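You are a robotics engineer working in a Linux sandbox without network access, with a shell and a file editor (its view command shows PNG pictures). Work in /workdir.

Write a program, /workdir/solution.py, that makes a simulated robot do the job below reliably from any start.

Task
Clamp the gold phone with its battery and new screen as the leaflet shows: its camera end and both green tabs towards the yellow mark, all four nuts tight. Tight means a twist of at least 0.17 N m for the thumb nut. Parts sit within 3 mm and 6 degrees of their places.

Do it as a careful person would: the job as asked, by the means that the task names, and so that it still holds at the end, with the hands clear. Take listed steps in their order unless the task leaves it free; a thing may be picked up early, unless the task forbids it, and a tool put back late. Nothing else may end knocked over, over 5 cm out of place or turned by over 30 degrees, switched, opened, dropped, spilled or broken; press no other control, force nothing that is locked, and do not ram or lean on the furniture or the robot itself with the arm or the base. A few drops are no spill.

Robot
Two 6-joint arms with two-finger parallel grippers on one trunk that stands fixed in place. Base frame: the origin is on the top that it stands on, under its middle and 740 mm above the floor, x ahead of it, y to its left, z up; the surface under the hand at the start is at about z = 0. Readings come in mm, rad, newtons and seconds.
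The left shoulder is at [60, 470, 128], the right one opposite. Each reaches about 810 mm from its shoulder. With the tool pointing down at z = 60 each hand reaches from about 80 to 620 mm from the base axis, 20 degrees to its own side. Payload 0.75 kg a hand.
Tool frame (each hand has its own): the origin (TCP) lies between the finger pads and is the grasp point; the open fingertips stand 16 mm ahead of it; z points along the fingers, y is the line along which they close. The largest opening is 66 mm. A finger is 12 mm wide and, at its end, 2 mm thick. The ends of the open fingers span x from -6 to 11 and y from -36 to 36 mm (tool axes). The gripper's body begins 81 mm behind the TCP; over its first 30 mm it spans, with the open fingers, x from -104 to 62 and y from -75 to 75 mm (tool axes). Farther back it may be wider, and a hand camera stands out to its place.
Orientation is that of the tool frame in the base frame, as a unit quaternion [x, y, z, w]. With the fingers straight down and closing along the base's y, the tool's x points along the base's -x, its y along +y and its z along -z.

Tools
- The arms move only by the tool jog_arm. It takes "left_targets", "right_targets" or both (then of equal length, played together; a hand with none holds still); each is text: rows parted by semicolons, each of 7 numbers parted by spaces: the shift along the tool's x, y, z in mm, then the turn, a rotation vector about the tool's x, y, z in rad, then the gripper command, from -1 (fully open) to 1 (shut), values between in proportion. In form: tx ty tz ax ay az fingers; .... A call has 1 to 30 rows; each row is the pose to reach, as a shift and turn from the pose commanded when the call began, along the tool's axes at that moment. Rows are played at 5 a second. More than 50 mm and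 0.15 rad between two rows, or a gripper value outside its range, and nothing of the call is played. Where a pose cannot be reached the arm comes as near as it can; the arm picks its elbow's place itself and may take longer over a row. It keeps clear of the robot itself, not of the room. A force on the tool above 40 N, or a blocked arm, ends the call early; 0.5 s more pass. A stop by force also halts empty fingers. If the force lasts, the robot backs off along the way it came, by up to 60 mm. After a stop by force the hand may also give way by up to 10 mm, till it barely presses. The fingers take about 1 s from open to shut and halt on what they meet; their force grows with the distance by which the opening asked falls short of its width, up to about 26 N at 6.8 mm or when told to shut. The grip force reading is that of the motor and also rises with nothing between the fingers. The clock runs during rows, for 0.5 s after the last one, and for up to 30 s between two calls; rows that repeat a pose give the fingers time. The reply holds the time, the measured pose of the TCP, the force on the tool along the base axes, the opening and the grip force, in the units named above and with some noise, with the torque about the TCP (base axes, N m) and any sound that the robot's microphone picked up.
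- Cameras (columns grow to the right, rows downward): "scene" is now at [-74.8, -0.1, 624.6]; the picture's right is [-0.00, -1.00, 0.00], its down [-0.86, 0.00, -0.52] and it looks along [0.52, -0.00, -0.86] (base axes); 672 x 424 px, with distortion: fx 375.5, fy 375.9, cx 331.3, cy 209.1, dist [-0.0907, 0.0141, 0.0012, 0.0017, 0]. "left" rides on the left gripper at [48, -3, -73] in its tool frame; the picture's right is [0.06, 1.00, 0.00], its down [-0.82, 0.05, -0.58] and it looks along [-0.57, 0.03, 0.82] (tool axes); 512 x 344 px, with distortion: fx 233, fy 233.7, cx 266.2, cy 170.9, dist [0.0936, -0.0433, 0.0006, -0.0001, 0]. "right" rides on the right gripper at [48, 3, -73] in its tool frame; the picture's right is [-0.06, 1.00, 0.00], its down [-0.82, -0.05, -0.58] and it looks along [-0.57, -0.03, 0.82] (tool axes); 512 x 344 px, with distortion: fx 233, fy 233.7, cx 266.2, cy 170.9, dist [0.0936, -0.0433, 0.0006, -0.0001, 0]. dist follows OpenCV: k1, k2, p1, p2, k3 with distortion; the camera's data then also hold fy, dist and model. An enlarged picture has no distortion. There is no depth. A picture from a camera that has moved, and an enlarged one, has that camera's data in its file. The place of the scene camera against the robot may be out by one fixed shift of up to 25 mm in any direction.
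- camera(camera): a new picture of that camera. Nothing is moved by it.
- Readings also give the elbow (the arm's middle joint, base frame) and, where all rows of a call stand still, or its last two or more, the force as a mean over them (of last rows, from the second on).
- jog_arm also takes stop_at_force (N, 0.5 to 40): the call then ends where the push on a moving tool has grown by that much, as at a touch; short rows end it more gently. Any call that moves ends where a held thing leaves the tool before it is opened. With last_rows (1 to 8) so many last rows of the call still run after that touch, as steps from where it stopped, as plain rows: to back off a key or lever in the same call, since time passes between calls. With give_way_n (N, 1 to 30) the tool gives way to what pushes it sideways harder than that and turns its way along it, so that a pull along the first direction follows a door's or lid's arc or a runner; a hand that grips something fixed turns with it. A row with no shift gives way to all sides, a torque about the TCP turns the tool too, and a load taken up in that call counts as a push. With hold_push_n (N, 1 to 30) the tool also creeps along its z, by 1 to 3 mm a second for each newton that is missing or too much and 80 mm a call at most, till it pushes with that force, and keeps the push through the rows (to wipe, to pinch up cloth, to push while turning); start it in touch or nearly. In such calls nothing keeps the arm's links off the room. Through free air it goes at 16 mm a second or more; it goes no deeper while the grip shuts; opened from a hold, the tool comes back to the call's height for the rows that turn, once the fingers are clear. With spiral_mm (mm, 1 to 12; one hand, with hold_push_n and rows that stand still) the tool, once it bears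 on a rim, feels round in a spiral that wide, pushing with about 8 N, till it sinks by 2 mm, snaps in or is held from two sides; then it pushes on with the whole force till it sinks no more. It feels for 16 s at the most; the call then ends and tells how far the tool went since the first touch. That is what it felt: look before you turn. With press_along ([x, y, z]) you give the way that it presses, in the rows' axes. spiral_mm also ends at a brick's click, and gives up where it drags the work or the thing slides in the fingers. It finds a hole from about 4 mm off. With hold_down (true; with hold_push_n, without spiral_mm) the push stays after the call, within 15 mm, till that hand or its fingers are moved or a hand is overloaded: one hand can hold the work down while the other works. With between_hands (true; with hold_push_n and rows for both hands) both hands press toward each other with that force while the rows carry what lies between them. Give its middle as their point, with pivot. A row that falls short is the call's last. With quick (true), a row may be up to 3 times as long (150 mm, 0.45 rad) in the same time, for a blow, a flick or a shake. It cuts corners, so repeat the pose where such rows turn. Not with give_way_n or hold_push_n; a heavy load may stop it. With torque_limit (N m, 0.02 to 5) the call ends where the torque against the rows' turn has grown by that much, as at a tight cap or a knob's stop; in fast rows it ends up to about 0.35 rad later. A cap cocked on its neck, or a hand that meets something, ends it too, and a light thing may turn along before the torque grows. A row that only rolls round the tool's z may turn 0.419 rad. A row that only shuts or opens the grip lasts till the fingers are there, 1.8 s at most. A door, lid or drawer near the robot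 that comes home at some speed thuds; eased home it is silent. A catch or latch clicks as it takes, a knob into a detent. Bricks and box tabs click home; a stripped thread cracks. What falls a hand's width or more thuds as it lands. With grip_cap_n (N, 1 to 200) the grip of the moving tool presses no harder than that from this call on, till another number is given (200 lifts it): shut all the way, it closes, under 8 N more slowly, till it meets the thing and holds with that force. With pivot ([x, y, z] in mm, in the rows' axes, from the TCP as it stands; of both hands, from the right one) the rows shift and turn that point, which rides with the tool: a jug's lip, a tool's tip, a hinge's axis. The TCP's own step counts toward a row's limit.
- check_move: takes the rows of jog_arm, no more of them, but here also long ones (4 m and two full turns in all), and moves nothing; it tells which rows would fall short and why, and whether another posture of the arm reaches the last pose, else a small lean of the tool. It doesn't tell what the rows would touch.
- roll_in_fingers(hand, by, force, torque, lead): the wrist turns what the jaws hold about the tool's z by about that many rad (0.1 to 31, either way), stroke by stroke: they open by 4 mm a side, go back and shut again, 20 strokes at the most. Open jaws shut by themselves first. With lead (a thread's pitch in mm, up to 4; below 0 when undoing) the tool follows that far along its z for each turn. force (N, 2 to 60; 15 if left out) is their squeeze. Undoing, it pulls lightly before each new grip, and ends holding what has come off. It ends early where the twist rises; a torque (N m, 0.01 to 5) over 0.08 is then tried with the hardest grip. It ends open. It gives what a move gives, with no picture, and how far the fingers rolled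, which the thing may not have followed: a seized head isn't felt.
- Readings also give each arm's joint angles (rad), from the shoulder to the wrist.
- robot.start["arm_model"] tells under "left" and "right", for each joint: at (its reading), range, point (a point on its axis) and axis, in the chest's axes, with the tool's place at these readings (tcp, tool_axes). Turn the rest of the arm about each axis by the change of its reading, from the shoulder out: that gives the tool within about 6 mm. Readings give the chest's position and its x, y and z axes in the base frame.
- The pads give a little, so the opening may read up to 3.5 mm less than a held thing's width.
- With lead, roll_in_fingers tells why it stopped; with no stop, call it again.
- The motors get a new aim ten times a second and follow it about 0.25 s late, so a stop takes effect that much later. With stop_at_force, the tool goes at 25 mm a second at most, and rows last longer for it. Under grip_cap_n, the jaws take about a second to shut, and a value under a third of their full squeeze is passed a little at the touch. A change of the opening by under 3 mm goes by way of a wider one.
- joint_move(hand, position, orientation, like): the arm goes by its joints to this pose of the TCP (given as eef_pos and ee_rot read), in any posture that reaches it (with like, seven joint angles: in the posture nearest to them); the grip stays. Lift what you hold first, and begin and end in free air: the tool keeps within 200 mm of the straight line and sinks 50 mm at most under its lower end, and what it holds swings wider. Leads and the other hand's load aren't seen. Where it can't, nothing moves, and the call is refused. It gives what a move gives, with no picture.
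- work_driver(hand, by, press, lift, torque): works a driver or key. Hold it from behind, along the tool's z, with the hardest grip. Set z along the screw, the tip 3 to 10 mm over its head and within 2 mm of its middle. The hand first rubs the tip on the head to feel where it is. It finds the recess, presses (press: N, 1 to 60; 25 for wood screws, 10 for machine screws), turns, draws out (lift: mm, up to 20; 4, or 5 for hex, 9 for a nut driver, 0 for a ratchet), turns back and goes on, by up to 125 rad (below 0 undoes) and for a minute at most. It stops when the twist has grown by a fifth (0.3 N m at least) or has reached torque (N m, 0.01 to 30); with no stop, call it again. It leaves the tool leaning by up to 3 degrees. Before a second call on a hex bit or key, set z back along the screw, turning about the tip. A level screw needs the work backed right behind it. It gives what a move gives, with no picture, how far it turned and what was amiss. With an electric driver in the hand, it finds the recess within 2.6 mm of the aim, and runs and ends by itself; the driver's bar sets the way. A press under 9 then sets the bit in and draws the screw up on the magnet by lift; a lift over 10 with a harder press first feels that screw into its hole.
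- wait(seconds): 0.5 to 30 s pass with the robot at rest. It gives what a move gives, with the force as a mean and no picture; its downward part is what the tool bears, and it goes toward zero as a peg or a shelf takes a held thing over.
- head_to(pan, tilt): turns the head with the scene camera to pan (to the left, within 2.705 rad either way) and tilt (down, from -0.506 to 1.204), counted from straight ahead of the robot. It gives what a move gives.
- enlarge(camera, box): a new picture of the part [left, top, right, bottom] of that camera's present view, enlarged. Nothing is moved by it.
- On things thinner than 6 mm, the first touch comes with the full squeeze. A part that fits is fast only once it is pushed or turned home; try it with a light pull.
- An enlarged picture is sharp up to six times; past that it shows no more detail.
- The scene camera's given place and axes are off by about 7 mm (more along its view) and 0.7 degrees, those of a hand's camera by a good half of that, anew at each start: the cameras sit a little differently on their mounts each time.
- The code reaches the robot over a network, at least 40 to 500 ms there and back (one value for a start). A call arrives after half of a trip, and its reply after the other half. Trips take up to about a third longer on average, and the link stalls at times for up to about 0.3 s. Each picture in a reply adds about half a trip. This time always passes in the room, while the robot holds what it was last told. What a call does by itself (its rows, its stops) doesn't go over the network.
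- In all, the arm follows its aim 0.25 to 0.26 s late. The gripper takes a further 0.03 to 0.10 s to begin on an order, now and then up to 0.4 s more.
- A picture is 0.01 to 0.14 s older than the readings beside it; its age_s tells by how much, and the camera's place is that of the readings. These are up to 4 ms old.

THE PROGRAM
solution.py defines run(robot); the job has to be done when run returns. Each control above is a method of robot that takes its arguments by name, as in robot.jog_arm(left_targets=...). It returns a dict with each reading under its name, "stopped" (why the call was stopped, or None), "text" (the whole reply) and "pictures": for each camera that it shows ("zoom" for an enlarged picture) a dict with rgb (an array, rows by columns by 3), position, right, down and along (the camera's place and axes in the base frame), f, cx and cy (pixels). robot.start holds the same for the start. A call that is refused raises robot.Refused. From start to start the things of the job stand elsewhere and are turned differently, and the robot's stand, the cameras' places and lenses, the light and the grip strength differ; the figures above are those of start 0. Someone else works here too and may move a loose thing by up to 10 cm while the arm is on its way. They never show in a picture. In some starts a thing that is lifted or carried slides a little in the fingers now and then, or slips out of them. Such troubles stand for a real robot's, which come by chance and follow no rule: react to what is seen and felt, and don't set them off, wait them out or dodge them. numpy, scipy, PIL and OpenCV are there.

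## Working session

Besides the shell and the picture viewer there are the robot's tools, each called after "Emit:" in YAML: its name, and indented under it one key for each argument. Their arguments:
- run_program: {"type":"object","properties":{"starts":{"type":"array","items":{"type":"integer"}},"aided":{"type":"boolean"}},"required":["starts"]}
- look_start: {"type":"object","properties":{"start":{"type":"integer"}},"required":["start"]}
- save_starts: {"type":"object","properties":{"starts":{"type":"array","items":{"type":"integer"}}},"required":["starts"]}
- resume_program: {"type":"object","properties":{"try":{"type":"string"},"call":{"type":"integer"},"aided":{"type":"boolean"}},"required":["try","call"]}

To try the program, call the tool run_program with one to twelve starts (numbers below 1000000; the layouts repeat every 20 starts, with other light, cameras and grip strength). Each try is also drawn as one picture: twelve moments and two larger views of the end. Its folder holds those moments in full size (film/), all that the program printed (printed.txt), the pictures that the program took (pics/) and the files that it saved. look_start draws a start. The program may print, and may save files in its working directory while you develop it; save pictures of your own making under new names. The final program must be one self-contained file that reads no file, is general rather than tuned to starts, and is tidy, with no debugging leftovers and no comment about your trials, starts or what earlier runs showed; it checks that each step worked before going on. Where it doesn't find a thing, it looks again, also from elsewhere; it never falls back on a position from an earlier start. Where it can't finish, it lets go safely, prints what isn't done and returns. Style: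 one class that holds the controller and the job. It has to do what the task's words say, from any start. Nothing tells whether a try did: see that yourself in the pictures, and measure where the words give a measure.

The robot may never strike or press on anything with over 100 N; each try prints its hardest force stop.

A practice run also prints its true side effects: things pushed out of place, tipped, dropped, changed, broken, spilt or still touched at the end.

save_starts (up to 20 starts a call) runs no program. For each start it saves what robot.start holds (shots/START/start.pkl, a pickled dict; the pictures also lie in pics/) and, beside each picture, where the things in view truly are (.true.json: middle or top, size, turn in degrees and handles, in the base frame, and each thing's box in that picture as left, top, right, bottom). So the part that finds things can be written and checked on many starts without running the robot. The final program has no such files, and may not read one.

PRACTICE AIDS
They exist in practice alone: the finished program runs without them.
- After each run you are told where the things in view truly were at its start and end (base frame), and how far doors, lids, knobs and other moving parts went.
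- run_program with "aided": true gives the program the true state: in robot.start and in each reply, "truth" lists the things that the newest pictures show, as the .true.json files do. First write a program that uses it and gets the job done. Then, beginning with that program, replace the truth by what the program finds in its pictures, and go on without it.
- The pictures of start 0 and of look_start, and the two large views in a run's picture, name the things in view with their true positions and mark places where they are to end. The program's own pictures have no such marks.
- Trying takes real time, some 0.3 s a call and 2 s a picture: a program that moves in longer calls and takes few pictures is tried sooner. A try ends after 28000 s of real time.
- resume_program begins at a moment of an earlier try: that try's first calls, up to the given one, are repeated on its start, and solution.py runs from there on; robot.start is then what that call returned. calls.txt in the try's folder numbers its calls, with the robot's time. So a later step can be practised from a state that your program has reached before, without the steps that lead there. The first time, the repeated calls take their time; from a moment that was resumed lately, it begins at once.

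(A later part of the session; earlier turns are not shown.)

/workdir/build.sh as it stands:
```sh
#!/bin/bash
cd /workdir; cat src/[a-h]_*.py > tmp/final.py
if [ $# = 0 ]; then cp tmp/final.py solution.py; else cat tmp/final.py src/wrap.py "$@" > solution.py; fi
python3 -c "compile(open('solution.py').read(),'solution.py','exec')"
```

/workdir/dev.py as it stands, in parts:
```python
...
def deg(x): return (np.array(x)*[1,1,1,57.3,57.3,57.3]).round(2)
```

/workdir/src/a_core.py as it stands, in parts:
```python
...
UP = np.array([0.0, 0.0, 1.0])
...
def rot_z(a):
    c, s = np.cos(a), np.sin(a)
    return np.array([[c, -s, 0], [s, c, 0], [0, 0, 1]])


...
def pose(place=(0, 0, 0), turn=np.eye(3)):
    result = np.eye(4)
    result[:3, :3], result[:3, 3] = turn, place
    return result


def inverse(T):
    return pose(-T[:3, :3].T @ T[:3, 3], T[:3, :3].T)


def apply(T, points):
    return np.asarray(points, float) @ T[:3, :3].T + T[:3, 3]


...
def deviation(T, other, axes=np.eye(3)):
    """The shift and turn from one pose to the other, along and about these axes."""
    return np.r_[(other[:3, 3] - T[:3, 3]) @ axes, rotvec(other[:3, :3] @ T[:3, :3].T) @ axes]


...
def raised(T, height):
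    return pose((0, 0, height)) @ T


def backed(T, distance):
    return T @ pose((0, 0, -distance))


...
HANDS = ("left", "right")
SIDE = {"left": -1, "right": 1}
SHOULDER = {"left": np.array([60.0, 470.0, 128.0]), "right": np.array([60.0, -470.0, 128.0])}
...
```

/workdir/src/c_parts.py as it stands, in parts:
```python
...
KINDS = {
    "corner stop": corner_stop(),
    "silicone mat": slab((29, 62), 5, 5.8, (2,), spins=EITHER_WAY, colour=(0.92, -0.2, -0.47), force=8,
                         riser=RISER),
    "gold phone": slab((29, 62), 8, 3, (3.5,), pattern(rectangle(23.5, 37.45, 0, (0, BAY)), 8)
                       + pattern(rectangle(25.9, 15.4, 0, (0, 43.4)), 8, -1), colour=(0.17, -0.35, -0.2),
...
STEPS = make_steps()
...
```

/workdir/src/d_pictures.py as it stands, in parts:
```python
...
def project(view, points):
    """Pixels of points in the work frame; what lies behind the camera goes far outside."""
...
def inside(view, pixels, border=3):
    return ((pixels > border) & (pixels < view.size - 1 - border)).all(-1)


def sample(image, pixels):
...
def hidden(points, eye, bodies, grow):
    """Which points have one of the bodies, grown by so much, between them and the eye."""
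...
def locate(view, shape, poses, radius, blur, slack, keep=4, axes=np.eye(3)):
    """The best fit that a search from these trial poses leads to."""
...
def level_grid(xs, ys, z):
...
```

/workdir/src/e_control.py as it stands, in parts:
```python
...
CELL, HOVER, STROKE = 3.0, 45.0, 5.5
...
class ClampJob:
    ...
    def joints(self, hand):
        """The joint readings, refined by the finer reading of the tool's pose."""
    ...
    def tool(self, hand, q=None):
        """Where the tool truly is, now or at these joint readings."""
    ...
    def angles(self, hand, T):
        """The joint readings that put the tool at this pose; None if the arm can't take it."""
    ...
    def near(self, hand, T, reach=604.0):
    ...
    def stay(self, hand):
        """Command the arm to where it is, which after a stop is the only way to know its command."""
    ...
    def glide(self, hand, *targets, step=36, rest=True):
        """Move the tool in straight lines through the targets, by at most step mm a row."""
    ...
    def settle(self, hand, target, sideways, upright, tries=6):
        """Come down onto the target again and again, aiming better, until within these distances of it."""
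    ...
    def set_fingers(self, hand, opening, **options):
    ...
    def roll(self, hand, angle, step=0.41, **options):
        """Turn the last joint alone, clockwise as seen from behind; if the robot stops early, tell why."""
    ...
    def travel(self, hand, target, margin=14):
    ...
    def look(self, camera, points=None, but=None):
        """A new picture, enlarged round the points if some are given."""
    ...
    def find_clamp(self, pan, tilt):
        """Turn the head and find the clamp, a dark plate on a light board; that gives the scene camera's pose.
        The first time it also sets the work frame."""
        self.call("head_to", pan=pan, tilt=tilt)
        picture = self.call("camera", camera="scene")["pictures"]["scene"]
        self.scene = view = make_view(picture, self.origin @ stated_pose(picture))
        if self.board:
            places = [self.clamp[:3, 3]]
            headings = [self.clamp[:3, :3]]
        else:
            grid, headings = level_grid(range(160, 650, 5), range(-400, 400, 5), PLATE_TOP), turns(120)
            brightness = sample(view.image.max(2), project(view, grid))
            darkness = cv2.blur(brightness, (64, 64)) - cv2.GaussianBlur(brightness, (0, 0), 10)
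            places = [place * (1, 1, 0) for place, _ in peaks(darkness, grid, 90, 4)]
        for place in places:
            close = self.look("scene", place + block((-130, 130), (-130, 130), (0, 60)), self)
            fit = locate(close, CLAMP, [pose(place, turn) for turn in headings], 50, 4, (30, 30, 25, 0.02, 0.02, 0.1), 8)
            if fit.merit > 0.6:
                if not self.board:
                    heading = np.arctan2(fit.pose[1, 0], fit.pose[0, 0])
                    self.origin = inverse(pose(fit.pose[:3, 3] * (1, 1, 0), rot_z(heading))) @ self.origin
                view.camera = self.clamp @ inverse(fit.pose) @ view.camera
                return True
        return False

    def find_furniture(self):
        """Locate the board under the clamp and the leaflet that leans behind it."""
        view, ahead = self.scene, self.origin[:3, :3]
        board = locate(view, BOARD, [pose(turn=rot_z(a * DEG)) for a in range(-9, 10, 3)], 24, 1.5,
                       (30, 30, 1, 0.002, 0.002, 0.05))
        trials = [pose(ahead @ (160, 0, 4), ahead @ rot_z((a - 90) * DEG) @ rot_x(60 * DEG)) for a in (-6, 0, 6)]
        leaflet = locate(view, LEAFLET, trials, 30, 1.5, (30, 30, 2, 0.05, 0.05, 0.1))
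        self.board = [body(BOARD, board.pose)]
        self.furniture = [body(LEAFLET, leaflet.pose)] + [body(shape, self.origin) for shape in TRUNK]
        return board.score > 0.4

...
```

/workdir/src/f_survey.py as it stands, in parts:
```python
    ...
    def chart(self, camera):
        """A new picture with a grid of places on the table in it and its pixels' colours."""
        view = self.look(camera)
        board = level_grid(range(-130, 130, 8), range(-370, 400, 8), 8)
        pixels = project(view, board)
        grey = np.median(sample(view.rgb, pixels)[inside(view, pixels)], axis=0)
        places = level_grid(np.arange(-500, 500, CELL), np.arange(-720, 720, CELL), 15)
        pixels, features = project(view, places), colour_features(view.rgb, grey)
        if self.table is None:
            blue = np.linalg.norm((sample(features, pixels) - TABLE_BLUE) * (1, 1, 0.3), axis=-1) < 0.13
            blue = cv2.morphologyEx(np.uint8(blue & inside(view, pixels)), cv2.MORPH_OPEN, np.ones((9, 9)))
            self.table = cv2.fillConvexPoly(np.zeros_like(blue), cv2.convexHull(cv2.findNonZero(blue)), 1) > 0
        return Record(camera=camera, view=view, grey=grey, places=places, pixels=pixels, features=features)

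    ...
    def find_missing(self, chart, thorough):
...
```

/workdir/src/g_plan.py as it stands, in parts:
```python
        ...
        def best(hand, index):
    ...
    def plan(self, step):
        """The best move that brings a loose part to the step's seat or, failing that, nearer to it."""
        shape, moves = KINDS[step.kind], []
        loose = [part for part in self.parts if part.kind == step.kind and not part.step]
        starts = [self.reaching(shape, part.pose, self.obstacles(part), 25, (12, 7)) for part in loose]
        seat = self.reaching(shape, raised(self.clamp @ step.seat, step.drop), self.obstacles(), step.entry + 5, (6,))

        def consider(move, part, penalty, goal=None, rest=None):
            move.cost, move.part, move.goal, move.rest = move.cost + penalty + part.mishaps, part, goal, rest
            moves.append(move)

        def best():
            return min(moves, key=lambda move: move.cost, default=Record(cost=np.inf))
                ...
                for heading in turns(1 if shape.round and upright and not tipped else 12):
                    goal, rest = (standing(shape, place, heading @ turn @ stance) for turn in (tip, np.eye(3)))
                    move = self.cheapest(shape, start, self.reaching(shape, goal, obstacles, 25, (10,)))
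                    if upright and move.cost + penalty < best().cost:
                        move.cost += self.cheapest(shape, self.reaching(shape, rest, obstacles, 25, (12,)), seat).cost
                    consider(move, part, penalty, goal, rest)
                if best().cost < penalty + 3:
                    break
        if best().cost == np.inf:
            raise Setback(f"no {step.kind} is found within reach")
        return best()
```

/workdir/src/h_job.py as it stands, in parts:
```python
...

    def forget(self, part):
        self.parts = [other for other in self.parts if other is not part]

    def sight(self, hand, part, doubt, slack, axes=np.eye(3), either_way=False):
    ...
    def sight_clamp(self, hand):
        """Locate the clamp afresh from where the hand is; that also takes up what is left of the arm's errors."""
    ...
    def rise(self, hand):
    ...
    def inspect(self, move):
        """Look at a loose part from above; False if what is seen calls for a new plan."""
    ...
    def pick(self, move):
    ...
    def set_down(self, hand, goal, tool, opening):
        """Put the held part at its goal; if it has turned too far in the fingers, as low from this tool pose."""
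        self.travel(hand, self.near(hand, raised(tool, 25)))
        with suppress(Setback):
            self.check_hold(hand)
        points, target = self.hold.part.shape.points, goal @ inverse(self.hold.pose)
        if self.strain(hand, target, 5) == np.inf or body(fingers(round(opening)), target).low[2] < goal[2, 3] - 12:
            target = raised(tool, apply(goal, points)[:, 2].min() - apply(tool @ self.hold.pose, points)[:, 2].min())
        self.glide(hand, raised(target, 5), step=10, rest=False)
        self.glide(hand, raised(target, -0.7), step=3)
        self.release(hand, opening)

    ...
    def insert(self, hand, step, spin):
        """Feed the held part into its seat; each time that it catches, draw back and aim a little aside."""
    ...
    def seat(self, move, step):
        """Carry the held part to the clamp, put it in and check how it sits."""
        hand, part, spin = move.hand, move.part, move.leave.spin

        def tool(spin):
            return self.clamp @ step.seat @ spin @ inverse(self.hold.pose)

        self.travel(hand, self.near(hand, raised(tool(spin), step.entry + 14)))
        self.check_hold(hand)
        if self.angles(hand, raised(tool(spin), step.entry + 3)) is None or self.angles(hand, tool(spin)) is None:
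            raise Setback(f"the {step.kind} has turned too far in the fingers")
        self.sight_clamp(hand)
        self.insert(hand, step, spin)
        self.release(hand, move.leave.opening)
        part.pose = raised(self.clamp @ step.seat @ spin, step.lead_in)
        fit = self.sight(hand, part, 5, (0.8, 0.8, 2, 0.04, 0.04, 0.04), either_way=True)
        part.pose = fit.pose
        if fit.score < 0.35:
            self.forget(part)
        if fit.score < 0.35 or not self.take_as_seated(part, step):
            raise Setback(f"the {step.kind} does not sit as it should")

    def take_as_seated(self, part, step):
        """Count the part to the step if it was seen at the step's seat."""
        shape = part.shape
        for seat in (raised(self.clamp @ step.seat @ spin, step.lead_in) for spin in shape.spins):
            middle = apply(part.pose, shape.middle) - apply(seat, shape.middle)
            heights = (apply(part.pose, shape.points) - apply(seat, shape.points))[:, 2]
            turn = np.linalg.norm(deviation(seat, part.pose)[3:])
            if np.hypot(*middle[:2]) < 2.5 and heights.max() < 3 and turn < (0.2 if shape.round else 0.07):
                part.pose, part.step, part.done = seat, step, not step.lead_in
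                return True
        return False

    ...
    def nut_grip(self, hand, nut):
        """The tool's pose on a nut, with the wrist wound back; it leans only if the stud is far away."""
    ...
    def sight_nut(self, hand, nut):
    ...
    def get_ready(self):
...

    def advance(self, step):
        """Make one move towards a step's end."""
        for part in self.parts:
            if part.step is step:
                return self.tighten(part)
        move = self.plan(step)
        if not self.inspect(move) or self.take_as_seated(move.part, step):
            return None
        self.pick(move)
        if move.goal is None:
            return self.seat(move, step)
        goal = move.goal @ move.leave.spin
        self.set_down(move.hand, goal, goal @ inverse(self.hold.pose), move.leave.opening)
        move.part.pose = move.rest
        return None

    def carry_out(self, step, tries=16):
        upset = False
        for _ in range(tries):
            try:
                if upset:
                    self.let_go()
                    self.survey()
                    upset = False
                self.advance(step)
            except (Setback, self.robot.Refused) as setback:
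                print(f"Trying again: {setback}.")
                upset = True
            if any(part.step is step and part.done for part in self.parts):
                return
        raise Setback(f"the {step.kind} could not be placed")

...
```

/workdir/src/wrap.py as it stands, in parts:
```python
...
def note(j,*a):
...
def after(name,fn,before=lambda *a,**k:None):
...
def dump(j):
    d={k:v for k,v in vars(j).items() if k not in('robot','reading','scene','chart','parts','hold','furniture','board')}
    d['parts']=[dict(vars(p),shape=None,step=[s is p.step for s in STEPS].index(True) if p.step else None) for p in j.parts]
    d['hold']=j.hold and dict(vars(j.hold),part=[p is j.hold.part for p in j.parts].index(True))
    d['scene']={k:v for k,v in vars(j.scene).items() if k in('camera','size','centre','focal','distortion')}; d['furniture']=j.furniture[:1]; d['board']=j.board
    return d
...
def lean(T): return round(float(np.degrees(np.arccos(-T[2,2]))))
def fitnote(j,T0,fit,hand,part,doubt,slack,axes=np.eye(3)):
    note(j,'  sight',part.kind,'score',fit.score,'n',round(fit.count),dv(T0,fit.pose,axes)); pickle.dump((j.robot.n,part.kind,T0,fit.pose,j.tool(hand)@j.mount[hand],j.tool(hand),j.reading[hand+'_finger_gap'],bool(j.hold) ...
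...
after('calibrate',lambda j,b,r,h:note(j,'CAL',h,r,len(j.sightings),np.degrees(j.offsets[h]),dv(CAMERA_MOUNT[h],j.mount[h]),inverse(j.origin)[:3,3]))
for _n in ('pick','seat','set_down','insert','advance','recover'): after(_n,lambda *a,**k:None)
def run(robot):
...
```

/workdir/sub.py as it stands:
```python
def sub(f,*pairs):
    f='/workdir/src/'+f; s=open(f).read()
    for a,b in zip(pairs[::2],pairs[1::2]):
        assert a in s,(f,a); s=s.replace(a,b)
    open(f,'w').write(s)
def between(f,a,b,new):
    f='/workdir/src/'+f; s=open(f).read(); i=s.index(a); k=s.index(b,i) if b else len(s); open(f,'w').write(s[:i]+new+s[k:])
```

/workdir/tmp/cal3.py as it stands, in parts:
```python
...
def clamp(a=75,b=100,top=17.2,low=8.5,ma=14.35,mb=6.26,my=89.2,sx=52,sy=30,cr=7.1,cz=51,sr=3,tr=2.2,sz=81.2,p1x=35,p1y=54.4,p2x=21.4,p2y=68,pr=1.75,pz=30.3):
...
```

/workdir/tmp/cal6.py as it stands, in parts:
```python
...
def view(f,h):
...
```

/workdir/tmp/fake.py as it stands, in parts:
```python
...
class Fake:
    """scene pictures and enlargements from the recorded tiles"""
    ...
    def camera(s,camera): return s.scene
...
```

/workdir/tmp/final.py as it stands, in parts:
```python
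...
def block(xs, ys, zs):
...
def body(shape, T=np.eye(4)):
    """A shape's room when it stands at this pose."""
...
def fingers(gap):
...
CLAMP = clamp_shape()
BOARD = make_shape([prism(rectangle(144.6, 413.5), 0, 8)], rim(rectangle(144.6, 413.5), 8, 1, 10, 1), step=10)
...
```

```bash
cd /workdir && cat > tmp/e.py <<'E'
import sys; sys.path.insert(0,'/workdir')
from sub import *
sub('e_control.py','''            places = [self.clamp[:3, 3]]
            headings = [self.clamp[:3, :3]]
''','''            places, headings = [self.clamp[:3, 3]], [self.clamp[:3, :3]]
''','''            fit = locate(close, CLAMP, [pose(place, turn) for turn in headings], 50, 4, (30, 30, 25, 0.02, 0.02, 0.1), 8)
''','''            trials = [pose(place, turn) for turn in headings]
            fit = locate(close, CLAMP, trials, 90 if self.board else 50, 4, (30, 30, 25, 0.02, 0.02, 0.1), 8)
''')
sub('f_survey.py','''        board = level_grid(range(-130, 130, 8), range(-370, 400, 8), 8)
        pixels = project(view, board)
        grey = np.median(sample(view.rgb, pixels)[inside(view, pixels)], axis=0)
''','''        board = block(range(-130, 130, 8), range(-390, 390, 8), [9.5])
        board = board[inside(view, project(view, board)) & ~hidden(board, view.camera[:3, 3], view.blockers, 0.7)]
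        grey = np.median(sample(view.rgb, project(view, board[None]))[0], axis=0)
''')
sub('h_job.py',''' or body(fingers(round(opening)), target).low[2] < goal[2, 3] - 12:''',':',
'''        if fit.score < 0.35 or not self.take_as_seated(part, step):
''','''        if not self.seated(step):
''')
between('h_job.py','    def take_as_seated','    # ---','''    def seated(self, step):
        """The part that belongs to the step, if any; one that was last seen at the step's seat counts."""
        for part in self.parts:
            if part.step is step:
                return part
        shape = KINDS[step.kind]
        for part, spin in product(self.loose(step.kind), shape.spins):
            seat = raised(self.clamp @ step.seat @ spin, step.lead_in)
            middle = apply(part.pose, shape.middle) - apply(seat, shape.middle)
            heights = (apply(part.pose, shape.points) - apply(seat, shape.points))[:, 2]
            turn = np.linalg.norm(deviation(seat, part.pose)[3:])
            if np.hypot(*middle[:2]) < 2.5 and heights.max() < 3 and turn < (0.2 if shape.round else 0.07):
                part.pose, part.step, part.done = seat, step, not step.lead_in
                return part
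        return None

''')
between('h_job.py','    def advance','    def carry_out','''    def advance(self, step):
        """Make one move towards a step's end."""
        part = self.seated(step)
        if part is None:
            move = self.plan(step)
            if self.inspect(move) and not self.seated(step):
                self.pick(move)
                if move.goal is None:
                    self.seat(move, step)
                else:
                    goal = move.goal @ move.leave.spin
                    self.set_down(move.hand, goal, goal @ inverse(self.hold.pose), move.leave.opening)
                    move.part.pose = move.rest
        elif not part.done:
            self.tighten(part)

''')
sub('g_plan.py','''        shape, moves = KINDS[step.kind], []
        loose = [part for part in self.parts if part.kind == step.kind and not part.step]
''','''        shape, moves, loose = KINDS[step.kind], [], self.loose(step.kind)
''','''            move.cost, move.part, move.goal, move.rest = move.cost + penalty + part.mishaps, part, goal, rest
''','''            move.cost += penalty + part.mishaps
            move.part, move.goal, move.rest = part, goal, rest
''','''        if best().cost == np.inf:
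''','''        if best().cost == np.inf:
            self.forget(*loose)
''')
sub('h_job.py','''    def forget(self, part):
        self.parts = [other for other in self.parts if other is not part]
''','''    def loose(self, kind):
        return [part for part in self.parts if part.kind == kind and not part.step]

    def forget(self, *parts):
        self.parts = [other for other in self.parts if all(other is not part for part in parts)]
''')
sub('wrap.py',"def fitnote(j,T0,fit,hand,part,doubt,slack,axes=np.eye(3)):","def fitnote(j,T0,fit,hand,part,doubt,slack,axes=np.eye(3),**k):",
"for _n in ('pick','seat','set_down','insert','advance','recover')","for _n in ('pick','seat','set_down','insert','advance','let_go')",
"'chart',","")
E
python3 tmp/e.py
cat > src/exp6.py <<'E'
START=int(os.getcwd().split('start')[-1])
class Cap(BaseException): pass
def tq(j,h): return round(j.reading[h+'_torque'][2],3)
def tighten(j,nut):
    hand=min(HANDS,key=lambda h:np.linalg.norm(apply(j.origin,SHOULDER[h])-nut.pose[:3,3]))
    j.opening[hand]=40
    j.travel(hand,j.near(hand,raised(j.nut_grip(hand,nut),25))); j.sight_clamp(hand)
    for stroke in range(13):
        j.sight_nut(hand,nut); target=j.nut_grip(hand,nut)
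        j.settle(hand,target,1.2,1.5,3)
        j.set_fingers(hand,0,grip_cap_n=15 if START==5 else 200)
        if stroke==0: j.glide(hand,raised(j.tool(hand),-1.5),step=3)
        q0=j.joints(hand)[5]; t0=tq(j,hand); z0=j.tool(hand)[2,3]
        stopped=j.roll(hand,STROKE,torque_limit=0.15)
        note(j,'STROKE',hand,'nut z',nut.pose[2,3],'turned',abs(j.joints(hand)[5]-q0),'tq',t0,tq(j,hand),'F',j.reading[hand+'_wrist_force'],'dz',j.tool(hand)[2,3]-z0,'q',j.joints(hand),stopped)
        if stopped:
            note(j,[l for l in j.reading['text'].split('\n') if not l.startswith(('left_','right_','chest','head','time'))])
            if abs(j.joints(hand)[5]-q0)<3.5:
                j.set_fingers(hand,0,grip_cap_n=200); out=[]
                for k in range(14):
                    j.roll(hand,0.1); out.append((round(abs(j.joints(hand)[5]-q0),2),tq(j,hand)))
                    if 'sound' in j.reading['text']: note(j,j.reading['text'][-200:])
                    if abs(tq(j,hand))>(0.45 if START==5 else 9): break
                note(j,'CURVE',[(float(a),b) for a,b in out]); nut.done=abs(out[-1][1])>.25
        j.opening[hand]=40; j.roll(hand,0); j.roll(hand,0)
        if stopped: j.stay(hand)
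        back=-(SIDE[hand]*j.joints(hand)[5]+STROKE/2)
        j.roll(hand,back)
        if nut.done: break
    j.sight_nut(hand,nut); note(j,'NUT END',nut.pose[2,3]); j.rise(hand); nut.done=True
ClampJob.tighten=tighten
def capped(j,*a):
    if j.reading['time_s']>CAP: raise Cap()
after('advance',lambda *a:None,capped)
CAP=720
def main(j):
    try:
        j.get_ready()
        for k in {5:[10,12,16,13,18],7:[11,14,17,15,19]}.get(START,range(20)): j.carry_out(STEPS[k],8)
    except Cap: pass
    except Setback as e: note(j,'GAVE UP',e)
E
./build.sh src/exp6.py; python3 - <<'E'
exec(open('/workdir/tmp/fake.py').read())
for k in (0,3):
    F=Fake(f'runs/009_start{k}'); j=ClampJob(F); j.parked=set(HANDS); print(j.find_clamp(0,.95), j.find_furniture()); t=time.time(); c=j.chart('scene'); print(c.grey, j.find_missing(c,False),len(j.parts),F.n,time.time()-t)
    cam=j.scene.camera; print(j.find_clamp(0,.95),deg(deviation(cam,j.scene.camera)))
    n=Record(pose=raised(STEPS[17].seat,6))
    for h in HANDS: print(j.angles(h,j.nut_grip(h,n)),j.nut_grip(h,n)[:3,2])
print([(s.kind[-3:],s.seat[:2,3]) for s in STEPS[10:]])
E
```

```text
True TrueTraceback (most recent call last):
  File "<stdin>", line 3, in <module>
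  File "/workdir/tmp/final.py", line 1108, in chart
    self.table = cv2.fillConvexPoly(np.zeros_like(blue), cv2.convexHull(cv2.findNonZero(blue)), 1) > 0
                                                         ~~~~~~~~~~~~~~^^^^^^^^^^^^^^^^^^^^^^^
cv2.error: OpenCV(4.12.0) /io/opencv/modules/imgproc/src/convhull.cpp:143: error: (-215:Assertion failed) total >= 0 && (depth == CV_32F || depth == CV_32S) in function 'convexHull'
```

```bash
cd /workdir && python3 - <<'E'
exec(open('/workdir/tmp/fake.py').read())
F=Fake(f'runs/009_start0'); j=ClampJob(F); j.parked=set(HANDS); print(j.find_clamp(0,.95), j.find_furniture(), j.board[0].low,j.board[0].high,j.scene.camera,j.origin)
v=j.look('scene'); board = block(range(-130, 130, 8), range(-390, 390, 8), [9.5])
print([hidden(board,v.camera[:3,3],[b],.7).mean() for b in v.blockers])
E
```

```text
True True [-145.28 -387.96    1.58] [143.98 439.06  10.15] [[   0.     -0.81    0.58 -445.59]
 [  -1.     -0.01   -0.01  -54.24]
 [   0.01   -0.58   -0.81  617.09]
 [   0.      0.      0.      1.  ]] [[   1.     -0.01    0.   -378.16]
 [   0.01    1.      0.    -59.53]
 [   0.      0.      1.      0.  ]
 [   0.      0.      0.      1.  ]]
[np.float64(0.0), np.float64(0.0), np.float64(0.0), np.float64(0.0), np.float64(0.9897959183673469), np.float64(0.15862708719851576)]
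```

```bash
cd /workdir && python3 - <<'E'
from sub import *
sub('e_control.py','self.board = [body(BOARD, board.pose)]','self.board = [body(BOARD, flattened(board.pose))]',
'''                    heading = np.arctan2(fit.pose[1, 0], fit.pose[0, 0])
                    self.origin = inverse(pose(fit.pose[:3, 3] * (1, 1, 0), rot_z(heading))) @ self.origin
''','''                    self.origin = inverse(flattened(fit.pose)) @ self.origin
''')
sub('a_core.py','''def backed(T, distance):
    return T @ pose((0, 0, -distance))
''','''def flattened(T):
    return pose(T[:3, 3] * (1, 1, 0), rot_z(np.arctan2(T[1, 0], T[0, 0])))
''')
E
grep -n backed src/[a-h]*.py; ./build.sh src/exp6.py; python3 - <<'E'
exec(open('/workdir/tmp/fake.py').read())
for k in (0,3):
    F=Fake(f'runs/009_start{k}'); j=ClampJob(F); j.parked=set(HANDS); print(j.find_clamp(0,.95), j.find_furniture()); t=time.time(); c=j.chart('scene'); print(c.grey, j.find_missing(c,False),len(j.parts),F.n,time.time()-t)
    cam=j.scene.camera; print(j.find_clamp(0,.95),deg(deviation(cam,j.scene.camera)))
    n=Record(pose=raised(STEPS[17].seat,6))
    for h in HANDS: print(j.angles(h,j.nut_grip(h,n)),j.nut_grip(h,n)[:3,2])
print([(s.kind[-3:],s.seat[:2,3]) for s in STEPS[10:]])
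E
```

```text
True True
[131.94 126.63 116.97] True 20 21 12.474067211151123
True [ 0.01 -0.19 -0.03  0.02  0.    0.  ]
[ 0.8   0.68  0.99 -0.    1.48  2.75] [ 0.  0. -1.]
[ 0.98  0.99  0.47 -0.    1.23 -2.75] [ 0.24  0.37 -0.9 ]
True True
[147.99 143.57 132.1 ] True 20 23 14.43703818321228
True [-0.63 -0.06 -0.4   0.01 -0.06 -0.01]
[ 0.93  0.74  0.86 -0.    1.54  2.75] [ 0.  0. -1.]
[ 0.99  0.91  0.56 -0.    1.54 -2.75] [ 0.07  0.11 -0.99]
[('bar', array([  0., -30.])), ('bar', array([ 0., 30.])), ('ing', array([-52., -30.])), ('ing', array([ 52., -30.])), ('ing', array([52., 30.])), ('ing', array([-52.,  30.])), ('nut', array([-52., -30.])), ('nut', array([52., 30.])), ('nut', array([ 52., -30.])), ('nut', array([-52.,  30.]))]
```

Emit:
run_program:
  starts: [5,7,0,2,3,12,14]
  aided: true

```text
start 5: the program ran to its end; ended at 756 s after 359 calls; force stops 0; side effects: none; picture: runs/019_start5/film.png
truly, at the start (base frame, mm): corner stop middle [181.0, 117.0, 14.0], turned 108.0 degrees; corner stop middle [187.0, 54.0, 14.0], turned 62.0 degrees; corner stop middle [112.0, -13.0, 14.0], turned 15.0 degrees; corner stop middle [274.0, -328.0, 22.0], turned -170.0 degrees; silicone mat middle [277.0, 411.0, 19.0], turned -90.0 degrees; blue battery middle [372.0, 256.0, 18.0], turned -90.0 degrees; gold phone body middle [277.0, 256.0, 20.0], turned -90.0 degrees; new screen middle [467.0, 256.0, 18.0], turned -90.0 degrees; foam pad middle [372.0, 411.0, 20.0], turned -90.0 degrees; pressure plate middle [493.0, 475.0, 26.0], turned 91.0 degrees; cross bar middle [434.0, -375.0, 10.0], turned -108.0 degrees; cross bar middle [467.0, -239.0, 13.0], turned 143.0 degrees; buffer ring middle [446.0, -163.0, 13.0], turned 174.0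 degrees; buffer ring middle [258.0, 6.0, 13.0], turned 94.0 degrees; buffer ring middle [432.0, -93.0, 13.0], turned -106.0 degrees; buffer ring middle [193.0, -151.0, 5.0], turned -151.0 degrees
truly, at the end (base frame, mm): corner stop middle [181.0, 117.0, 14.0], turned 108.0 degrees; corner stop middle [187.0, 54.0, 14.0], turned 62.0 degrees; corner stop middle [112.0, -13.0, 14.0], turned 15.0 degrees; corner stop middle [275.0, -329.0, 22.0], turned -170.0 degrees; silicone mat middle [277.0, 410.0, 19.0], turned -90.0 degrees; blue battery middle [372.0, 255.0, 18.0], turned -90.0 degrees; gold phone body middle [277.0, 255.0, 20.0], turned -90.0 degrees; new screen middle [467.0, 255.0, 18.0], turned -90.0 degrees; foam pad middle [372.0, 410.0, 20.0], turned -90.0 degrees; pressure plate middle [494.0, 476.0, 26.0], turned 91.0 degrees; cross bar middle [380.0, 14.0, 58.0], turned -2.0 degrees; cross bar middle [467.0, -240.0, 13.0], turned 143.0 degrees; buffer ring middle [446.0, -164.0, 13.0], turned 174.0 degrees; buffer ring middle [328.0, 16.0, 68.0], turned 107.0 degrees; buffer ring middle [432.0, -94.0, 13.0], turned -106.0 degrees; buffer ring middle [431.0, 13.0, 68.0], turned 156.0 degrees
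Trying again: the buffer ring is not where it was.
Trying again: the thumb nut is not on its stud.

start 7: the program ran to its end; ended at 750 s after 488 calls; force stops 1, the hardest at 40 N; side effects: none; picture: runs/019_start7/film.png
truly, at the start (base frame, mm): corner stop middle [372.0, -388.0, 14.0], turned 144.0 degrees; corner stop middle [318.0, -78.0, 22.0], turned -177.0 degrees; corner stop middle [272.0, 92.0, 22.0], turned -94.0 degrees; silicone mat middle [277.0, 411.0, 19.0], turned -90.0 degrees; blue battery middle [372.0, 256.0, 18.0], turned -90.0 degrees; gold phone body middle [277.0, 256.0, 20.0], turned -90.0 degrees; new screen middle [467.0, 256.0, 18.0], turned -90.0 degrees; foam pad middle [372.0, 411.0, 20.0], turned -90.0 degrees; pressure plate middle [520.0, 389.0, 22.0], turned 102.0 degrees; cross bar middle [245.0, -108.0, 13.0], turned -116.0 degrees; cross bar middle [486.0, -123.0, 13.0], turned 86.0 degrees; buffer ring middle [212.0, 170.0, 5.0], turned -117.0 degrees; buffer ring middle [469.0, 71.0, 13.0], turned 176.0 degrees; buffer ring middle [563.0, -198.0, 5.0], turned -164.0 degrees; thumb nut middle [244.0, 11.0, 15.0], turned -3.0 degrees; thumb nut middle [443.0, -102.0, 15.0], turned -118.0 degrees
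truly, at the end (base frame, mm): corner stop middle [372.0, -388.0, 14.0], turned 144.0 degrees; corner stop middle [319.0, -77.0, 22.0], turned -177.0 degrees; corner stop middle [272.0, 93.0, 22.0], turned -94.0 degrees; corner stop middle [583.0, -283.0, 14.0], turned 119.0 degrees; silicone mat middle [277.0, 412.0, 19.0], turned -90.0 degrees; blue battery middle [372.0, 257.0, 18.0], turned -90.0 degrees; gold phone body middle [277.0, 257.0, 20.0], turned -90.0 degrees; new screen middle [467.0, 257.0, 18.0], turned -90.0 degrees; foam pad middle [372.0, 412.0, 20.0], turned -90.0 degrees; pressure plate middle [522.0, 390.0, 22.0], turned 100.0 degrees; cross bar middle [380.0, 96.0, 58.0], turned 1.0 degrees; cross bar middle [486.0, -122.0, 13.0], turned 86.0 degrees; buffer ring middle [431.0, 97.0, 68.0], turned -156.0 degrees; buffer ring middle [320.0, -392.0, 5.0], turned 37.0 degrees; buffer ring middle [469.0, 72.0, 13.0], turned 176.0 degrees; buffer ring middle [563.0, -198.0, 5.0], turned -164.0 degrees
Trying again: stopped in row 9 (left hand): the force on the tool passed its limit at 40 N (the readings are from after the stop); the commanded pose is now the measured one.

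start 0: the program ran to its end; ended at 730 s after 344 calls; force stops 0; side effects: none; picture: runs/019_start0/film.png
truly, at the start (base frame, mm): corner stop middle [167.0, 97.0, 14.0], turned -136.0 degrees; corner stop middle [368.0, -148.0, 22.0], turned -116.0 degrees; corner stop middle [435.0, -394.0, 14.0], turned -113.0 degrees; corner stop middle [326.0, -230.0, 22.0], turned -11.0 degrees; silicone mat middle [277.0, 411.0, 19.0], turned -90.0 degrees; blue battery middle [372.0, 256.0, 18.0], turned -90.0 degrees; gold phone body middle [277.0, 256.0, 20.0], turned -90.0 degrees; new screen middle [467.0, 256.0, 18.0], turned -90.0 degrees; foam pad middle [372.0, 411.0, 20.0], turned -90.0 degrees; pressure plate middle [528.0, 479.0, 22.0], turned -118.0 degrees; cross bar middle [205.0, -360.0, 10.0], turned 27.0 degrees; cross bar middle [537.0, -239.0, 11.0], turned 141.0 degrees; buffer ring middle [474.0, -167.0, 13.0], turned -7.0 degrees; buffer ring middle [192.0, -142.0, 5.0], turned -178.0 degrees; buffer ring middle [200.0, -66.0, 5.0], turned -180.0 degrees; buffer ring middle [393.0, -320.0, 13.0], turned 119.0 degrees
truly, at the end (base frame, mm): corner stop middle [400.0, 112.0, 34.0], turned -1.0 degrees; corner stop middle [344.0, -10.0, 34.0], turned 180.0 degrees; corner stop middle [401.0, -11.0, 34.0], turned -90.0 degrees; corner stop middle [344.0, 112.0, 34.0], turned 90.0 degrees; silicone mat middle [372.0, 51.0, 23.0], turned -90.0 degrees; blue battery middle [372.0, 39.0, 30.0], turned -90.0 degrees; gold phone body middle [372.0, 51.0, 29.0], turned -90.0 degrees; new screen middle [467.0, 256.0, 18.0], turned -90.0 degrees; foam pad middle [372.0, 411.0, 20.0], turned -90.0 degrees; pressure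 plate middle [528.0, 478.0, 22.0], turned -118.0 degrees; cross bar middle [205.0, -361.0, 10.0], turned 27.0 degrees; cross bar middle [538.0, -240.0, 11.0], turned 141.0 degrees; buffer ring middle [474.0, -167.0, 13.0], turned -7.0 degrees; buffer ring middle [192.0, -142.0, 5.0], turned -178.0 degrees; buffer ring middle [200.0, -66.0, 5.0], turned -180.0 degrees; buffer ring middle [393.0, -320.0, 13.0], turned 119.0 degrees
Trying again: the corner stop is not where it was.
Trying again: the silicone mat does not go in.
Trying again: the battery does not sit as it should.
Trying again: no battery is found within reach.

start 2: the program ran to its end; ended at 728 s after 353 calls; force stops 0; side effects: none; picture: runs/019_start2/film.png
truly, at the start (base frame, mm): corner stop middle [361.0, -379.0, 22.0], turned -165.0 degrees; corner stop middle [106.0, -107.0, 14.0], turned 29.0 degrees; corner stop middle [453.0, -414.0, 14.0], turned 163.0 degrees; corner stop middle [426.0, -325.0, 22.0], turned 6.0 degrees; silicone mat middle [227.0, 361.0, 19.0], turned -90.0 degrees; blue battery middle [322.0, 206.0, 18.0], turned -90.0 degrees; gold phone body middle [227.0, 206.0, 20.0], turned -90.0 degrees; new screen middle [417.0, 206.0, 18.0], turned -90.0 degrees; foam pad middle [322.0, 361.0, 20.0], turned -90.0 degrees; pressure plate middle [503.0, 351.0, 19.0], turned 62.0 degrees; cross bar middle [378.0, -200.0, 13.0], turned 90.0 degrees; cross bar middle [559.0, -276.0, 5.0], turned -157.0 degrees; buffer ring middle [166.0, 19.0, 8.0], turned -85.0 degrees; buffer ring middle [425.0, 17.0, 13.0], turned 122.0 degrees; buffer ring middle [422.0, -177.0, 13.0], turned -58.0 degrees; buffer ring middle [225.0, -323.0, 13.0], turned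 132.0 degrees
truly, at the end (base frame, mm): corner stop middle [351.0, -61.0, 34.0], turned -90.0 degrees; corner stop middle [351.0, 62.0, 34.0], turned 0.0 degrees; corner stop middle [294.0, -61.0, 34.0], turned 179.0 degrees; corner stop middle [294.0, 62.0, 34.0], turned 90.0 degrees; silicone mat middle [323.0, 0.0, 23.0], turned -90.0 degrees; blue battery middle [323.0, -10.0, 30.0], turned -90.0 degrees; gold phone body middle [323.0, 1.0, 29.0], turned -90.0 degrees; new screen middle [417.0, 206.0, 18.0], turned -90.0 degrees; foam pad middle [322.0, 361.0, 20.0], turned -90.0 degrees; pressure plate middle [504.0, 351.0, 19.0], turned 62.0 degrees; cross bar middle [378.0, -200.0, 13.0], turned 90.0 degrees; cross bar middle [559.0, -276.0, 5.0], turned -157.0 degrees; buffer ring middle [166.0, 19.0, 8.0], turned -85.0 degrees; buffer ring middle [425.0, 17.0, 13.0], turned 122.0 degrees; buffer ring middle [422.0, -177.0, 13.0], turned -58.0 degrees; buffer ring middle [225.0, -323.0, 13.0], turned 132.0 degrees
Trying again: the gold phone does not go in.
Trying again: the battery does not sit as it should.

start 3: the program ran to its end; ended at 425 s after 192 calls; force stops 0; side effects: none; picture: runs/019_start3/film.png
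truly, at the start (base frame, mm): corner stop middle [442.0, -147.0, 22.0], turned -77.0 degrees; corner stop middle [395.0, -414.0, 13.0], turned -179.0 degrees; corner stop middle [449.0, -338.0, 22.0], turned -114.0 degrees; corner stop middle [216.0, -213.0, 22.0], turned 54.0 degrees; silicone mat middle [227.0, 361.0, 19.0], turned -90.0 degrees; blue battery middle [322.0, 206.0, 18.0], turned -90.0 degrees; gold phone body middle [227.0, 206.0, 20.0], turned -90.0 degrees; new screen middle [417.0, 206.0, 18.0], turned -90.0 degrees; foam pad middle [322.0, 361.0, 20.0], turned -90.0 degrees; pressure plate middle [489.0, 348.0, 19.0], turned -70.0 degrees; cross bar middle [278.0, -342.0, 13.0], turned 82.0 degrees; cross bar middle [349.0, -176.0, 13.0], turned -70.0 degrees; buffer ring middle [218.0, 22.0, 13.0], turned 124.0 degrees; buffer ring middle [119.0, -208.0, 5.0], turned 87.0 degrees; buffer ring middle [170.0, -195.0, 9.0], turned 109.0 degrees; buffer ring middle [124.0, -83.0, 5.0], turned 113.0 degrees
truly, at the end (base frame, mm): corner stop middle [350.0, 62.0, 34.0], turned 0.0 degrees; corner stop middle [294.0, 62.0, 34.0], turned 90.0 degrees; corner stop middle [350.0, -60.0, 34.0], turned -90.0 degrees; corner stop middle [294.0, -60.0, 34.0], turned 180.0 degrees; silicone mat middle [281.0, 243.0, 26.0], turned -86.0 degrees; blue battery middle [324.0, 204.0, 18.0], turned -86.0 degrees; gold phone body middle [227.0, 206.0, 20.0], turned -90.0 degrees; new screen middle [417.0, 206.0, 18.0], turned -90.0 degrees; foam pad middle [321.0, 360.0, 20.0], turned -89.0 degrees; pressure plate middle [489.0, 348.0, 19.0], turned -70.0 degrees; cross bar middle [278.0, -342.0, 13.0], turned 82.0 degrees; cross bar middle [349.0,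 -176.0, 13.0], turned -70.0 degrees; buffer ring middle [218.0, 22.0, 13.0], turned 124.0 degrees; buffer ring middle [119.0, -208.0, 5.0], turned 87.0 degrees; buffer ring middle [170.0, -195.0, 9.0], turned 109.0 degrees; buffer ring middle [124.0, -83.0, 5.0], turned 113.0 degrees
Trying again: stopped in row 10 (left hand): the held thing left the tool; the commanded pose is now the measured one.
Trying again: no silicone mat is found within reach.
Trying again: no silicone mat is found within reach.
Trying again: no silicone mat is found within reach.
Trying again: no silicone mat is found within reach.
Trying again: no silicone mat is found within reach.
Trying again: no silicone mat is found within reach.
Trying again: no silicone mat is found within reach.

start 12: the program ran to its end; ended at 723 s after 349 calls; force stops 0; side effects: none; picture: runs/019_start12/film.png
truly, at the start (base frame, mm): corner stop middle [344.0, -272.0, 22.0], turned 1.0 degrees; corner stop middle [217.0, -367.0, 13.0], turned -101.0 degrees; corner stop middle [312.0, -215.0, 22.0], turned 25.0 degrees; corner stop middle [233.0, -252.0, 22.0], turned 148.0 degrees; silicone mat middle [277.0, 411.0, 19.0], turned -90.0 degrees; blue battery middle [372.0, 256.0, 18.0], turned -90.0 degrees; gold phone body middle [277.0, 256.0, 20.0], turned -90.0 degrees; new screen middle [467.0, 256.0, 18.0], turned -90.0 degrees; foam pad middle [372.0, 411.0, 20.0], turned -90.0 degrees; pressure plate middle [518.0, 484.0, 23.0], turned 74.0 degrees; cross bar middle [442.0, -194.0, 13.0], turned -90.0 degrees; cross bar middle [482.0, -302.0, 13.0], turned -158.0 degrees; buffer ring middle [462.0, -81.0, 13.0], turned -95.0 degrees; buffer ring middle [576.0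, -238.0, 5.0], turned 156.0 degrees; buffer ring middle [240.0, -389.0, 5.0], turned -52.0 degrees; buffer ring middle [301.0, -327.0, 13.0], turned 94.0 degrees
truly, at the end (base frame, mm): corner stop middle [400.0, 112.0, 34.0], turned -1.0 degrees; corner stop middle [344.0, 112.0, 34.0], turned 90.0 degrees; corner stop middle [400.0, -10.0, 34.0], turned -90.0 degrees; corner stop middle [344.0, -10.0, 34.0], turned 180.0 degrees; silicone mat middle [373.0, 50.0, 23.0], turned -90.0 degrees; blue battery middle [372.0, 38.0, 30.0], turned -90.0 degrees; gold phone body middle [372.0, 50.0, 29.0], turned -90.0 degrees; new screen middle [467.0, 256.0, 18.0], turned -90.0 degrees; foam pad middle [372.0, 411.0, 20.0], turned -90.0 degrees; pressure plate middle [518.0, 484.0, 23.0], turned 74.0 degrees; cross bar middle [442.0, -194.0, 13.0], turned -90.0 degrees; cross bar middle [482.0, -302.0, 13.0], turned -158.0 degrees; buffer ring middle [462.0, -81.0, 13.0], turned -95.0 degrees; buffer ring middle [576.0, -238.0, 5.0], turned 156.0 degrees; buffer ring middle [240.0, -389.0, 5.0], turned -52.0 degrees; buffer ring middle [301.0, -327.0, 13.0], turned 94.0 degrees
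Trying again: the battery does not sit as it should.
Trying again: no battery is found within reach.
Trying again: no battery is found within reach.
Trying again: no battery is found within reach.
Trying again: no battery is found within reach.
Trying again: no battery is found within reach.
Trying again: no battery is found within reach.

start 14: the program ran to its end; ended at 554 s after 284 calls; force stops 0; side effects: none; picture: runs/019_start14/film.png
truly, at the start (base frame, mm): corner stop middle [128.0, -93.0, 14.0], turned -22.0 degrees; corner stop middle [501.0, -248.0, 22.0], turned 75.0 degrees; corner stop middle [430.0, -441.0, 14.0], turned -113.0 degrees; corner stop middle [444.0, -156.0, 22.0], turned -91.0 degrees; silicone mat middle [277.0, 361.0, 19.0], turned -90.0 degrees; blue battery middle [372.0, 206.0, 18.0], turned -90.0 degrees; gold phone body middle [277.0, 206.0, 20.0], turned -90.0 degrees; new screen middle [467.0, 206.0, 18.0], turned -90.0 degrees; foam pad middle [372.0, 361.0, 20.0], turned -90.0 degrees; pressure plate middle [489.0, 420.0, 27.0], turned 41.0 degrees; cross bar middle [442.0, -320.0, 13.0], turned -90.0 degrees; cross bar middle [319.0, -387.0, 13.0], turned -173.0 degrees; buffer ring middle [567.0, -286.0, 5.0], turned 145.0 degrees; buffer ring middle [219.0, -274.0, 9.0], turned -28.0 degrees; buffer ring middle [606.0, -259.0, 5.0], turned -176.0 degrees; buffer ring middle [378.0, -462.0, 5.0], turned 109.0 degrees
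truly, at the end (base frame, mm): corner stop middle [400.0, 62.0, 34.0], turned 0.0 degrees; corner stop middle [344.0, -60.0, 34.0], turned 180.0 degrees; corner stop middle [344.0, 62.0, 34.0], turned 90.0 degrees; corner stop middle [400.0, -60.0, 34.0], turned -90.0 degrees; silicone mat middle [372.0, 1.0, 23.0], turned -90.0 degrees; blue battery middle [380.0, -21.0, 35.0], turned -91.0 degrees; gold phone body middle [372.0, 0.0, 29.0], turned -90.0 degrees; new screen middle [467.0, 206.0, 18.0], turned -90.0 degrees; foam pad middle [372.0, 361.0, 20.0], turned -90.0 degrees; pressure plate middle [489.0, 420.0, 27.0], turned 41.0 degrees; cross bar middle [442.0, -320.0, 13.0], turned -90.0 degrees; cross bar middle [319.0, -387.0, 13.0], turned -173.0 degrees; buffer ring middle [567.0, -286.0, 5.0], turned 145.0 degrees; buffer ring middle [219.0, -274.0, 9.0], turned -27.0 degrees; buffer ring middle [606.0, -259.0, 5.0], turned -176.0 degrees; buffer ring middle [378.0, -462.0, 5.0], turned 109.0 degrees
Trying again: stopped in row 5 (left hand): the held thing left the tool; the commanded pose is now the measured one.
Trying again: stopped in row 19 (left hand): the held thing left the tool; the commanded pose is now the measured one.
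Trying again: no battery is found within reach.
Trying again: no battery is found within reach.
Trying again: no battery is found within reach.
Trying again: no battery is found within reach.
Trying again: no battery is found within reach.
Trying again: no battery is found within reach.
Trying again: no battery is found within reach.
```

```bash
cd /workdir; grep -h 'STROKE\|CURVE\|NUT\|SETBACK\|STOPPED\|PLAN\|^\[.*\] \[' runs/019_start5/dev.txt | cut -c1-330 | sed 's/the commanded pose.*//; s/ q \[.*\] None//'
```

```text
[20 49s 1.0m] CAL left True 8 [-0.    0.34 -0.05 -3.54 -1.36 -1.17] [-5.   2.2 -0.1 -0.1 -0.1  0.1] [384.33  59.96  -0.35]
[37 101s 2.1m] CAL right True 15 [-0.19 -0.06 -0.51  1.3  -1.2   1.29] [-2.4 -1.5  1.6 -0.1 -0.3  0.1] [375.68  53.2    0.5 ]
[60 109s 2.9m] PLAN 10 cross bar right cost 0.61 at [ 434. -371.    8.] tilt 1 lean 15 15 seat
[81 168s 3.9m] PLAN 12 buffer ring left cost 0.03 at [261.   8.   9.] tilt 0 lean 0 0 seat
[86 186s 4.2m] SETBACK in advance the buffer ring is not where it was
[90 193s 4.4m] PLAN 12 buffer ring left cost 0.01 at [252. -54.   9.] tilt 0 lean 0 0 seat
[114 244s 5.4m] PLAN 16 thumb nut left cost 0.0 at [259.  81.   9.] tilt 0 lean 0 0 seat
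[147 309s 7.0m] STROKE left nut z 78.82 turned 5.49 tq 0.02 0.06 F [-3.5, 7.1, -0.9] dz 1.29
[155 326s 7.5m] STROKE left nut z 77.86 turned 5.49 tq 0.02 0.05 F [-0.6, 0.3, 0.4] dz -0.54
[163 341s 7.9m] STROKE left nut z 78.08 turned 5.49 tq 0.12 0.1 F [2.4, -3.7, 2.7] dz -0.78
[170 355s 8.3m] STROKE left nut z 76.98 turned 5.49 tq 0.03 0.08 F [-1.7, 2.7, 0.8] dz -0.69
[177 369s 8.6m] STROKE left nut z 75.97 turned 5.49 tq -0.01 0.05 F [2.3, -6.1, -0.2] dz -0.87
[184 383s 9.1m] STROKE left nut z 75.64 turned 5.49 tq 0.0 0.08 F [-0.7, 0.5, -0.3] dz -0.64
[192 401s 9.6m] STROKE left nut z 73.98 turned 5.5 tq 0.0 0.12 F [-2.7, 2.3, -0.6] dz -0.56
[201 419s 10.0m] STROKE left nut z 73.48 turned 5.49 tq 0.0 0.13 F [3.0, -3.6, 0.5] dz -0.54
STOPPED 209 stopped in row 4 (left hand): the torque grew by the amount asked; 
[209 433s 10.4m] STROKE left nut z 73.75 turned 0.75 tq 0.05 -0.11 F [0.5, -2.6, 0.2] dz 0.17 q [1.02 0.61 1.11 0.07 1.44 2.02] stopped in row 4 (left hand): the torque grew by the amount asked; 
[209 433s 10.4m] ["left joints allow a turn about the tool's z of: [5.061, -0.873]", 'stopped in row 4 (left hand): the torque grew by the amount asked; 
[213 438s 10.5m] CURVE [(0.82, 0.21), (0.92, 0.44), (1.01, 0.52)]
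[218 442s 10.6m] NUT END 72.08
[219 445s 10.6m] PLAN 13 buffer ring right cost 0.71 at [ 195. -148.    1.] tilt 0 lean 15 15 seat
[241 500s 11.6m] PLAN 18 thumb nut right cost 0.71 at [ 473. -106.    9.] tilt 0 lean 15 15 seat
[271 573s 13.2m] STROKE left nut z 79.12 turned 5.49 tq 0.0 0.11 F [-4.1, 4.1, -0.1] dz -1.35
[280 595s 13.8m] STROKE left nut z 77.7 turned 5.49 tq 0.01 0.08 F [7.0, -9.6, 3.8] dz -0.24
[289 617s 14.3m] STROKE left nut z 76.97 turned 5.49 tq 0.02 0.09 F [0.6, -0.4, -0.4] dz -0.29
[298 639s 14.8m] STROKE left nut z 75.99 turned 5.49 tq -0.05 0.07 F [0.2, 0.8, -0.6] dz -0.19
[307 661s 15.3m] STROKE left nut z 74.88 turned 5.49 tq 0.0 0.07 F [0.1, 1.3, -0.7] dz -0.22
[315 679s 15.9m] STROKE left nut z 74.63 turned 5.49 tq 0.02 0.08 F [-8.6, 10.5, 0.1] dz -0.92
STOPPED 324 stopped in row 15 (left hand): the torque grew by the amount asked; 
[324 703s 16.5m] STROKE left nut z 73.31 turned 5.43 tq 0.0 -0.17 F [0.5, 0.7, -0.2] dz 0.1 q [ 0.86  0.91  0.55  0.06  1.65 -2.66] stopped in row 15 (left hand): the torque grew by the amount asked; 
[324 703s 16.5m] ["left joints allow a turn about the tool's z of: [0.349, -5.585]", 'stopped in row 15 (left hand): the torque grew by the amount asked; 
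STOPPED 334 stopped in row 7 (left hand): the torque grew by the amount asked; 
[334 724s 16.9m] STROKE left nut z 72.6 turned 2.03 tq 0.02 -0.01 F [-2.5, 4.7, 0.8] dz 0.09 q [0.88 0.91 0.57 0.07 1.71 0.74] stopped in row 7 (left hand): the torque grew by the amount asked; 
[334 724s 16.9m] ["left joints allow a turn about the tool's z of: [3.665, -2.269]", 'stopped in row 7 (left hand): the torque grew by the amount asked; 
[349 741s 17.6m] CURVE [(2.11, 0.06), (2.21, 0.13), (2.31, 0.09), (2.41, 0.15), (2.51, 0.13), (2.61, 0.14), (2.71, 0.17), (2.81, 0.21), (2.91, 0.18), (3.01, 0.16), (3.11, 0.16), (3.21, 0.16), (3.31, 0.11), (3.41, 0.1)]
[354 748s 17.8m] SETBACK in advance the thumb nut is not on its stud
```

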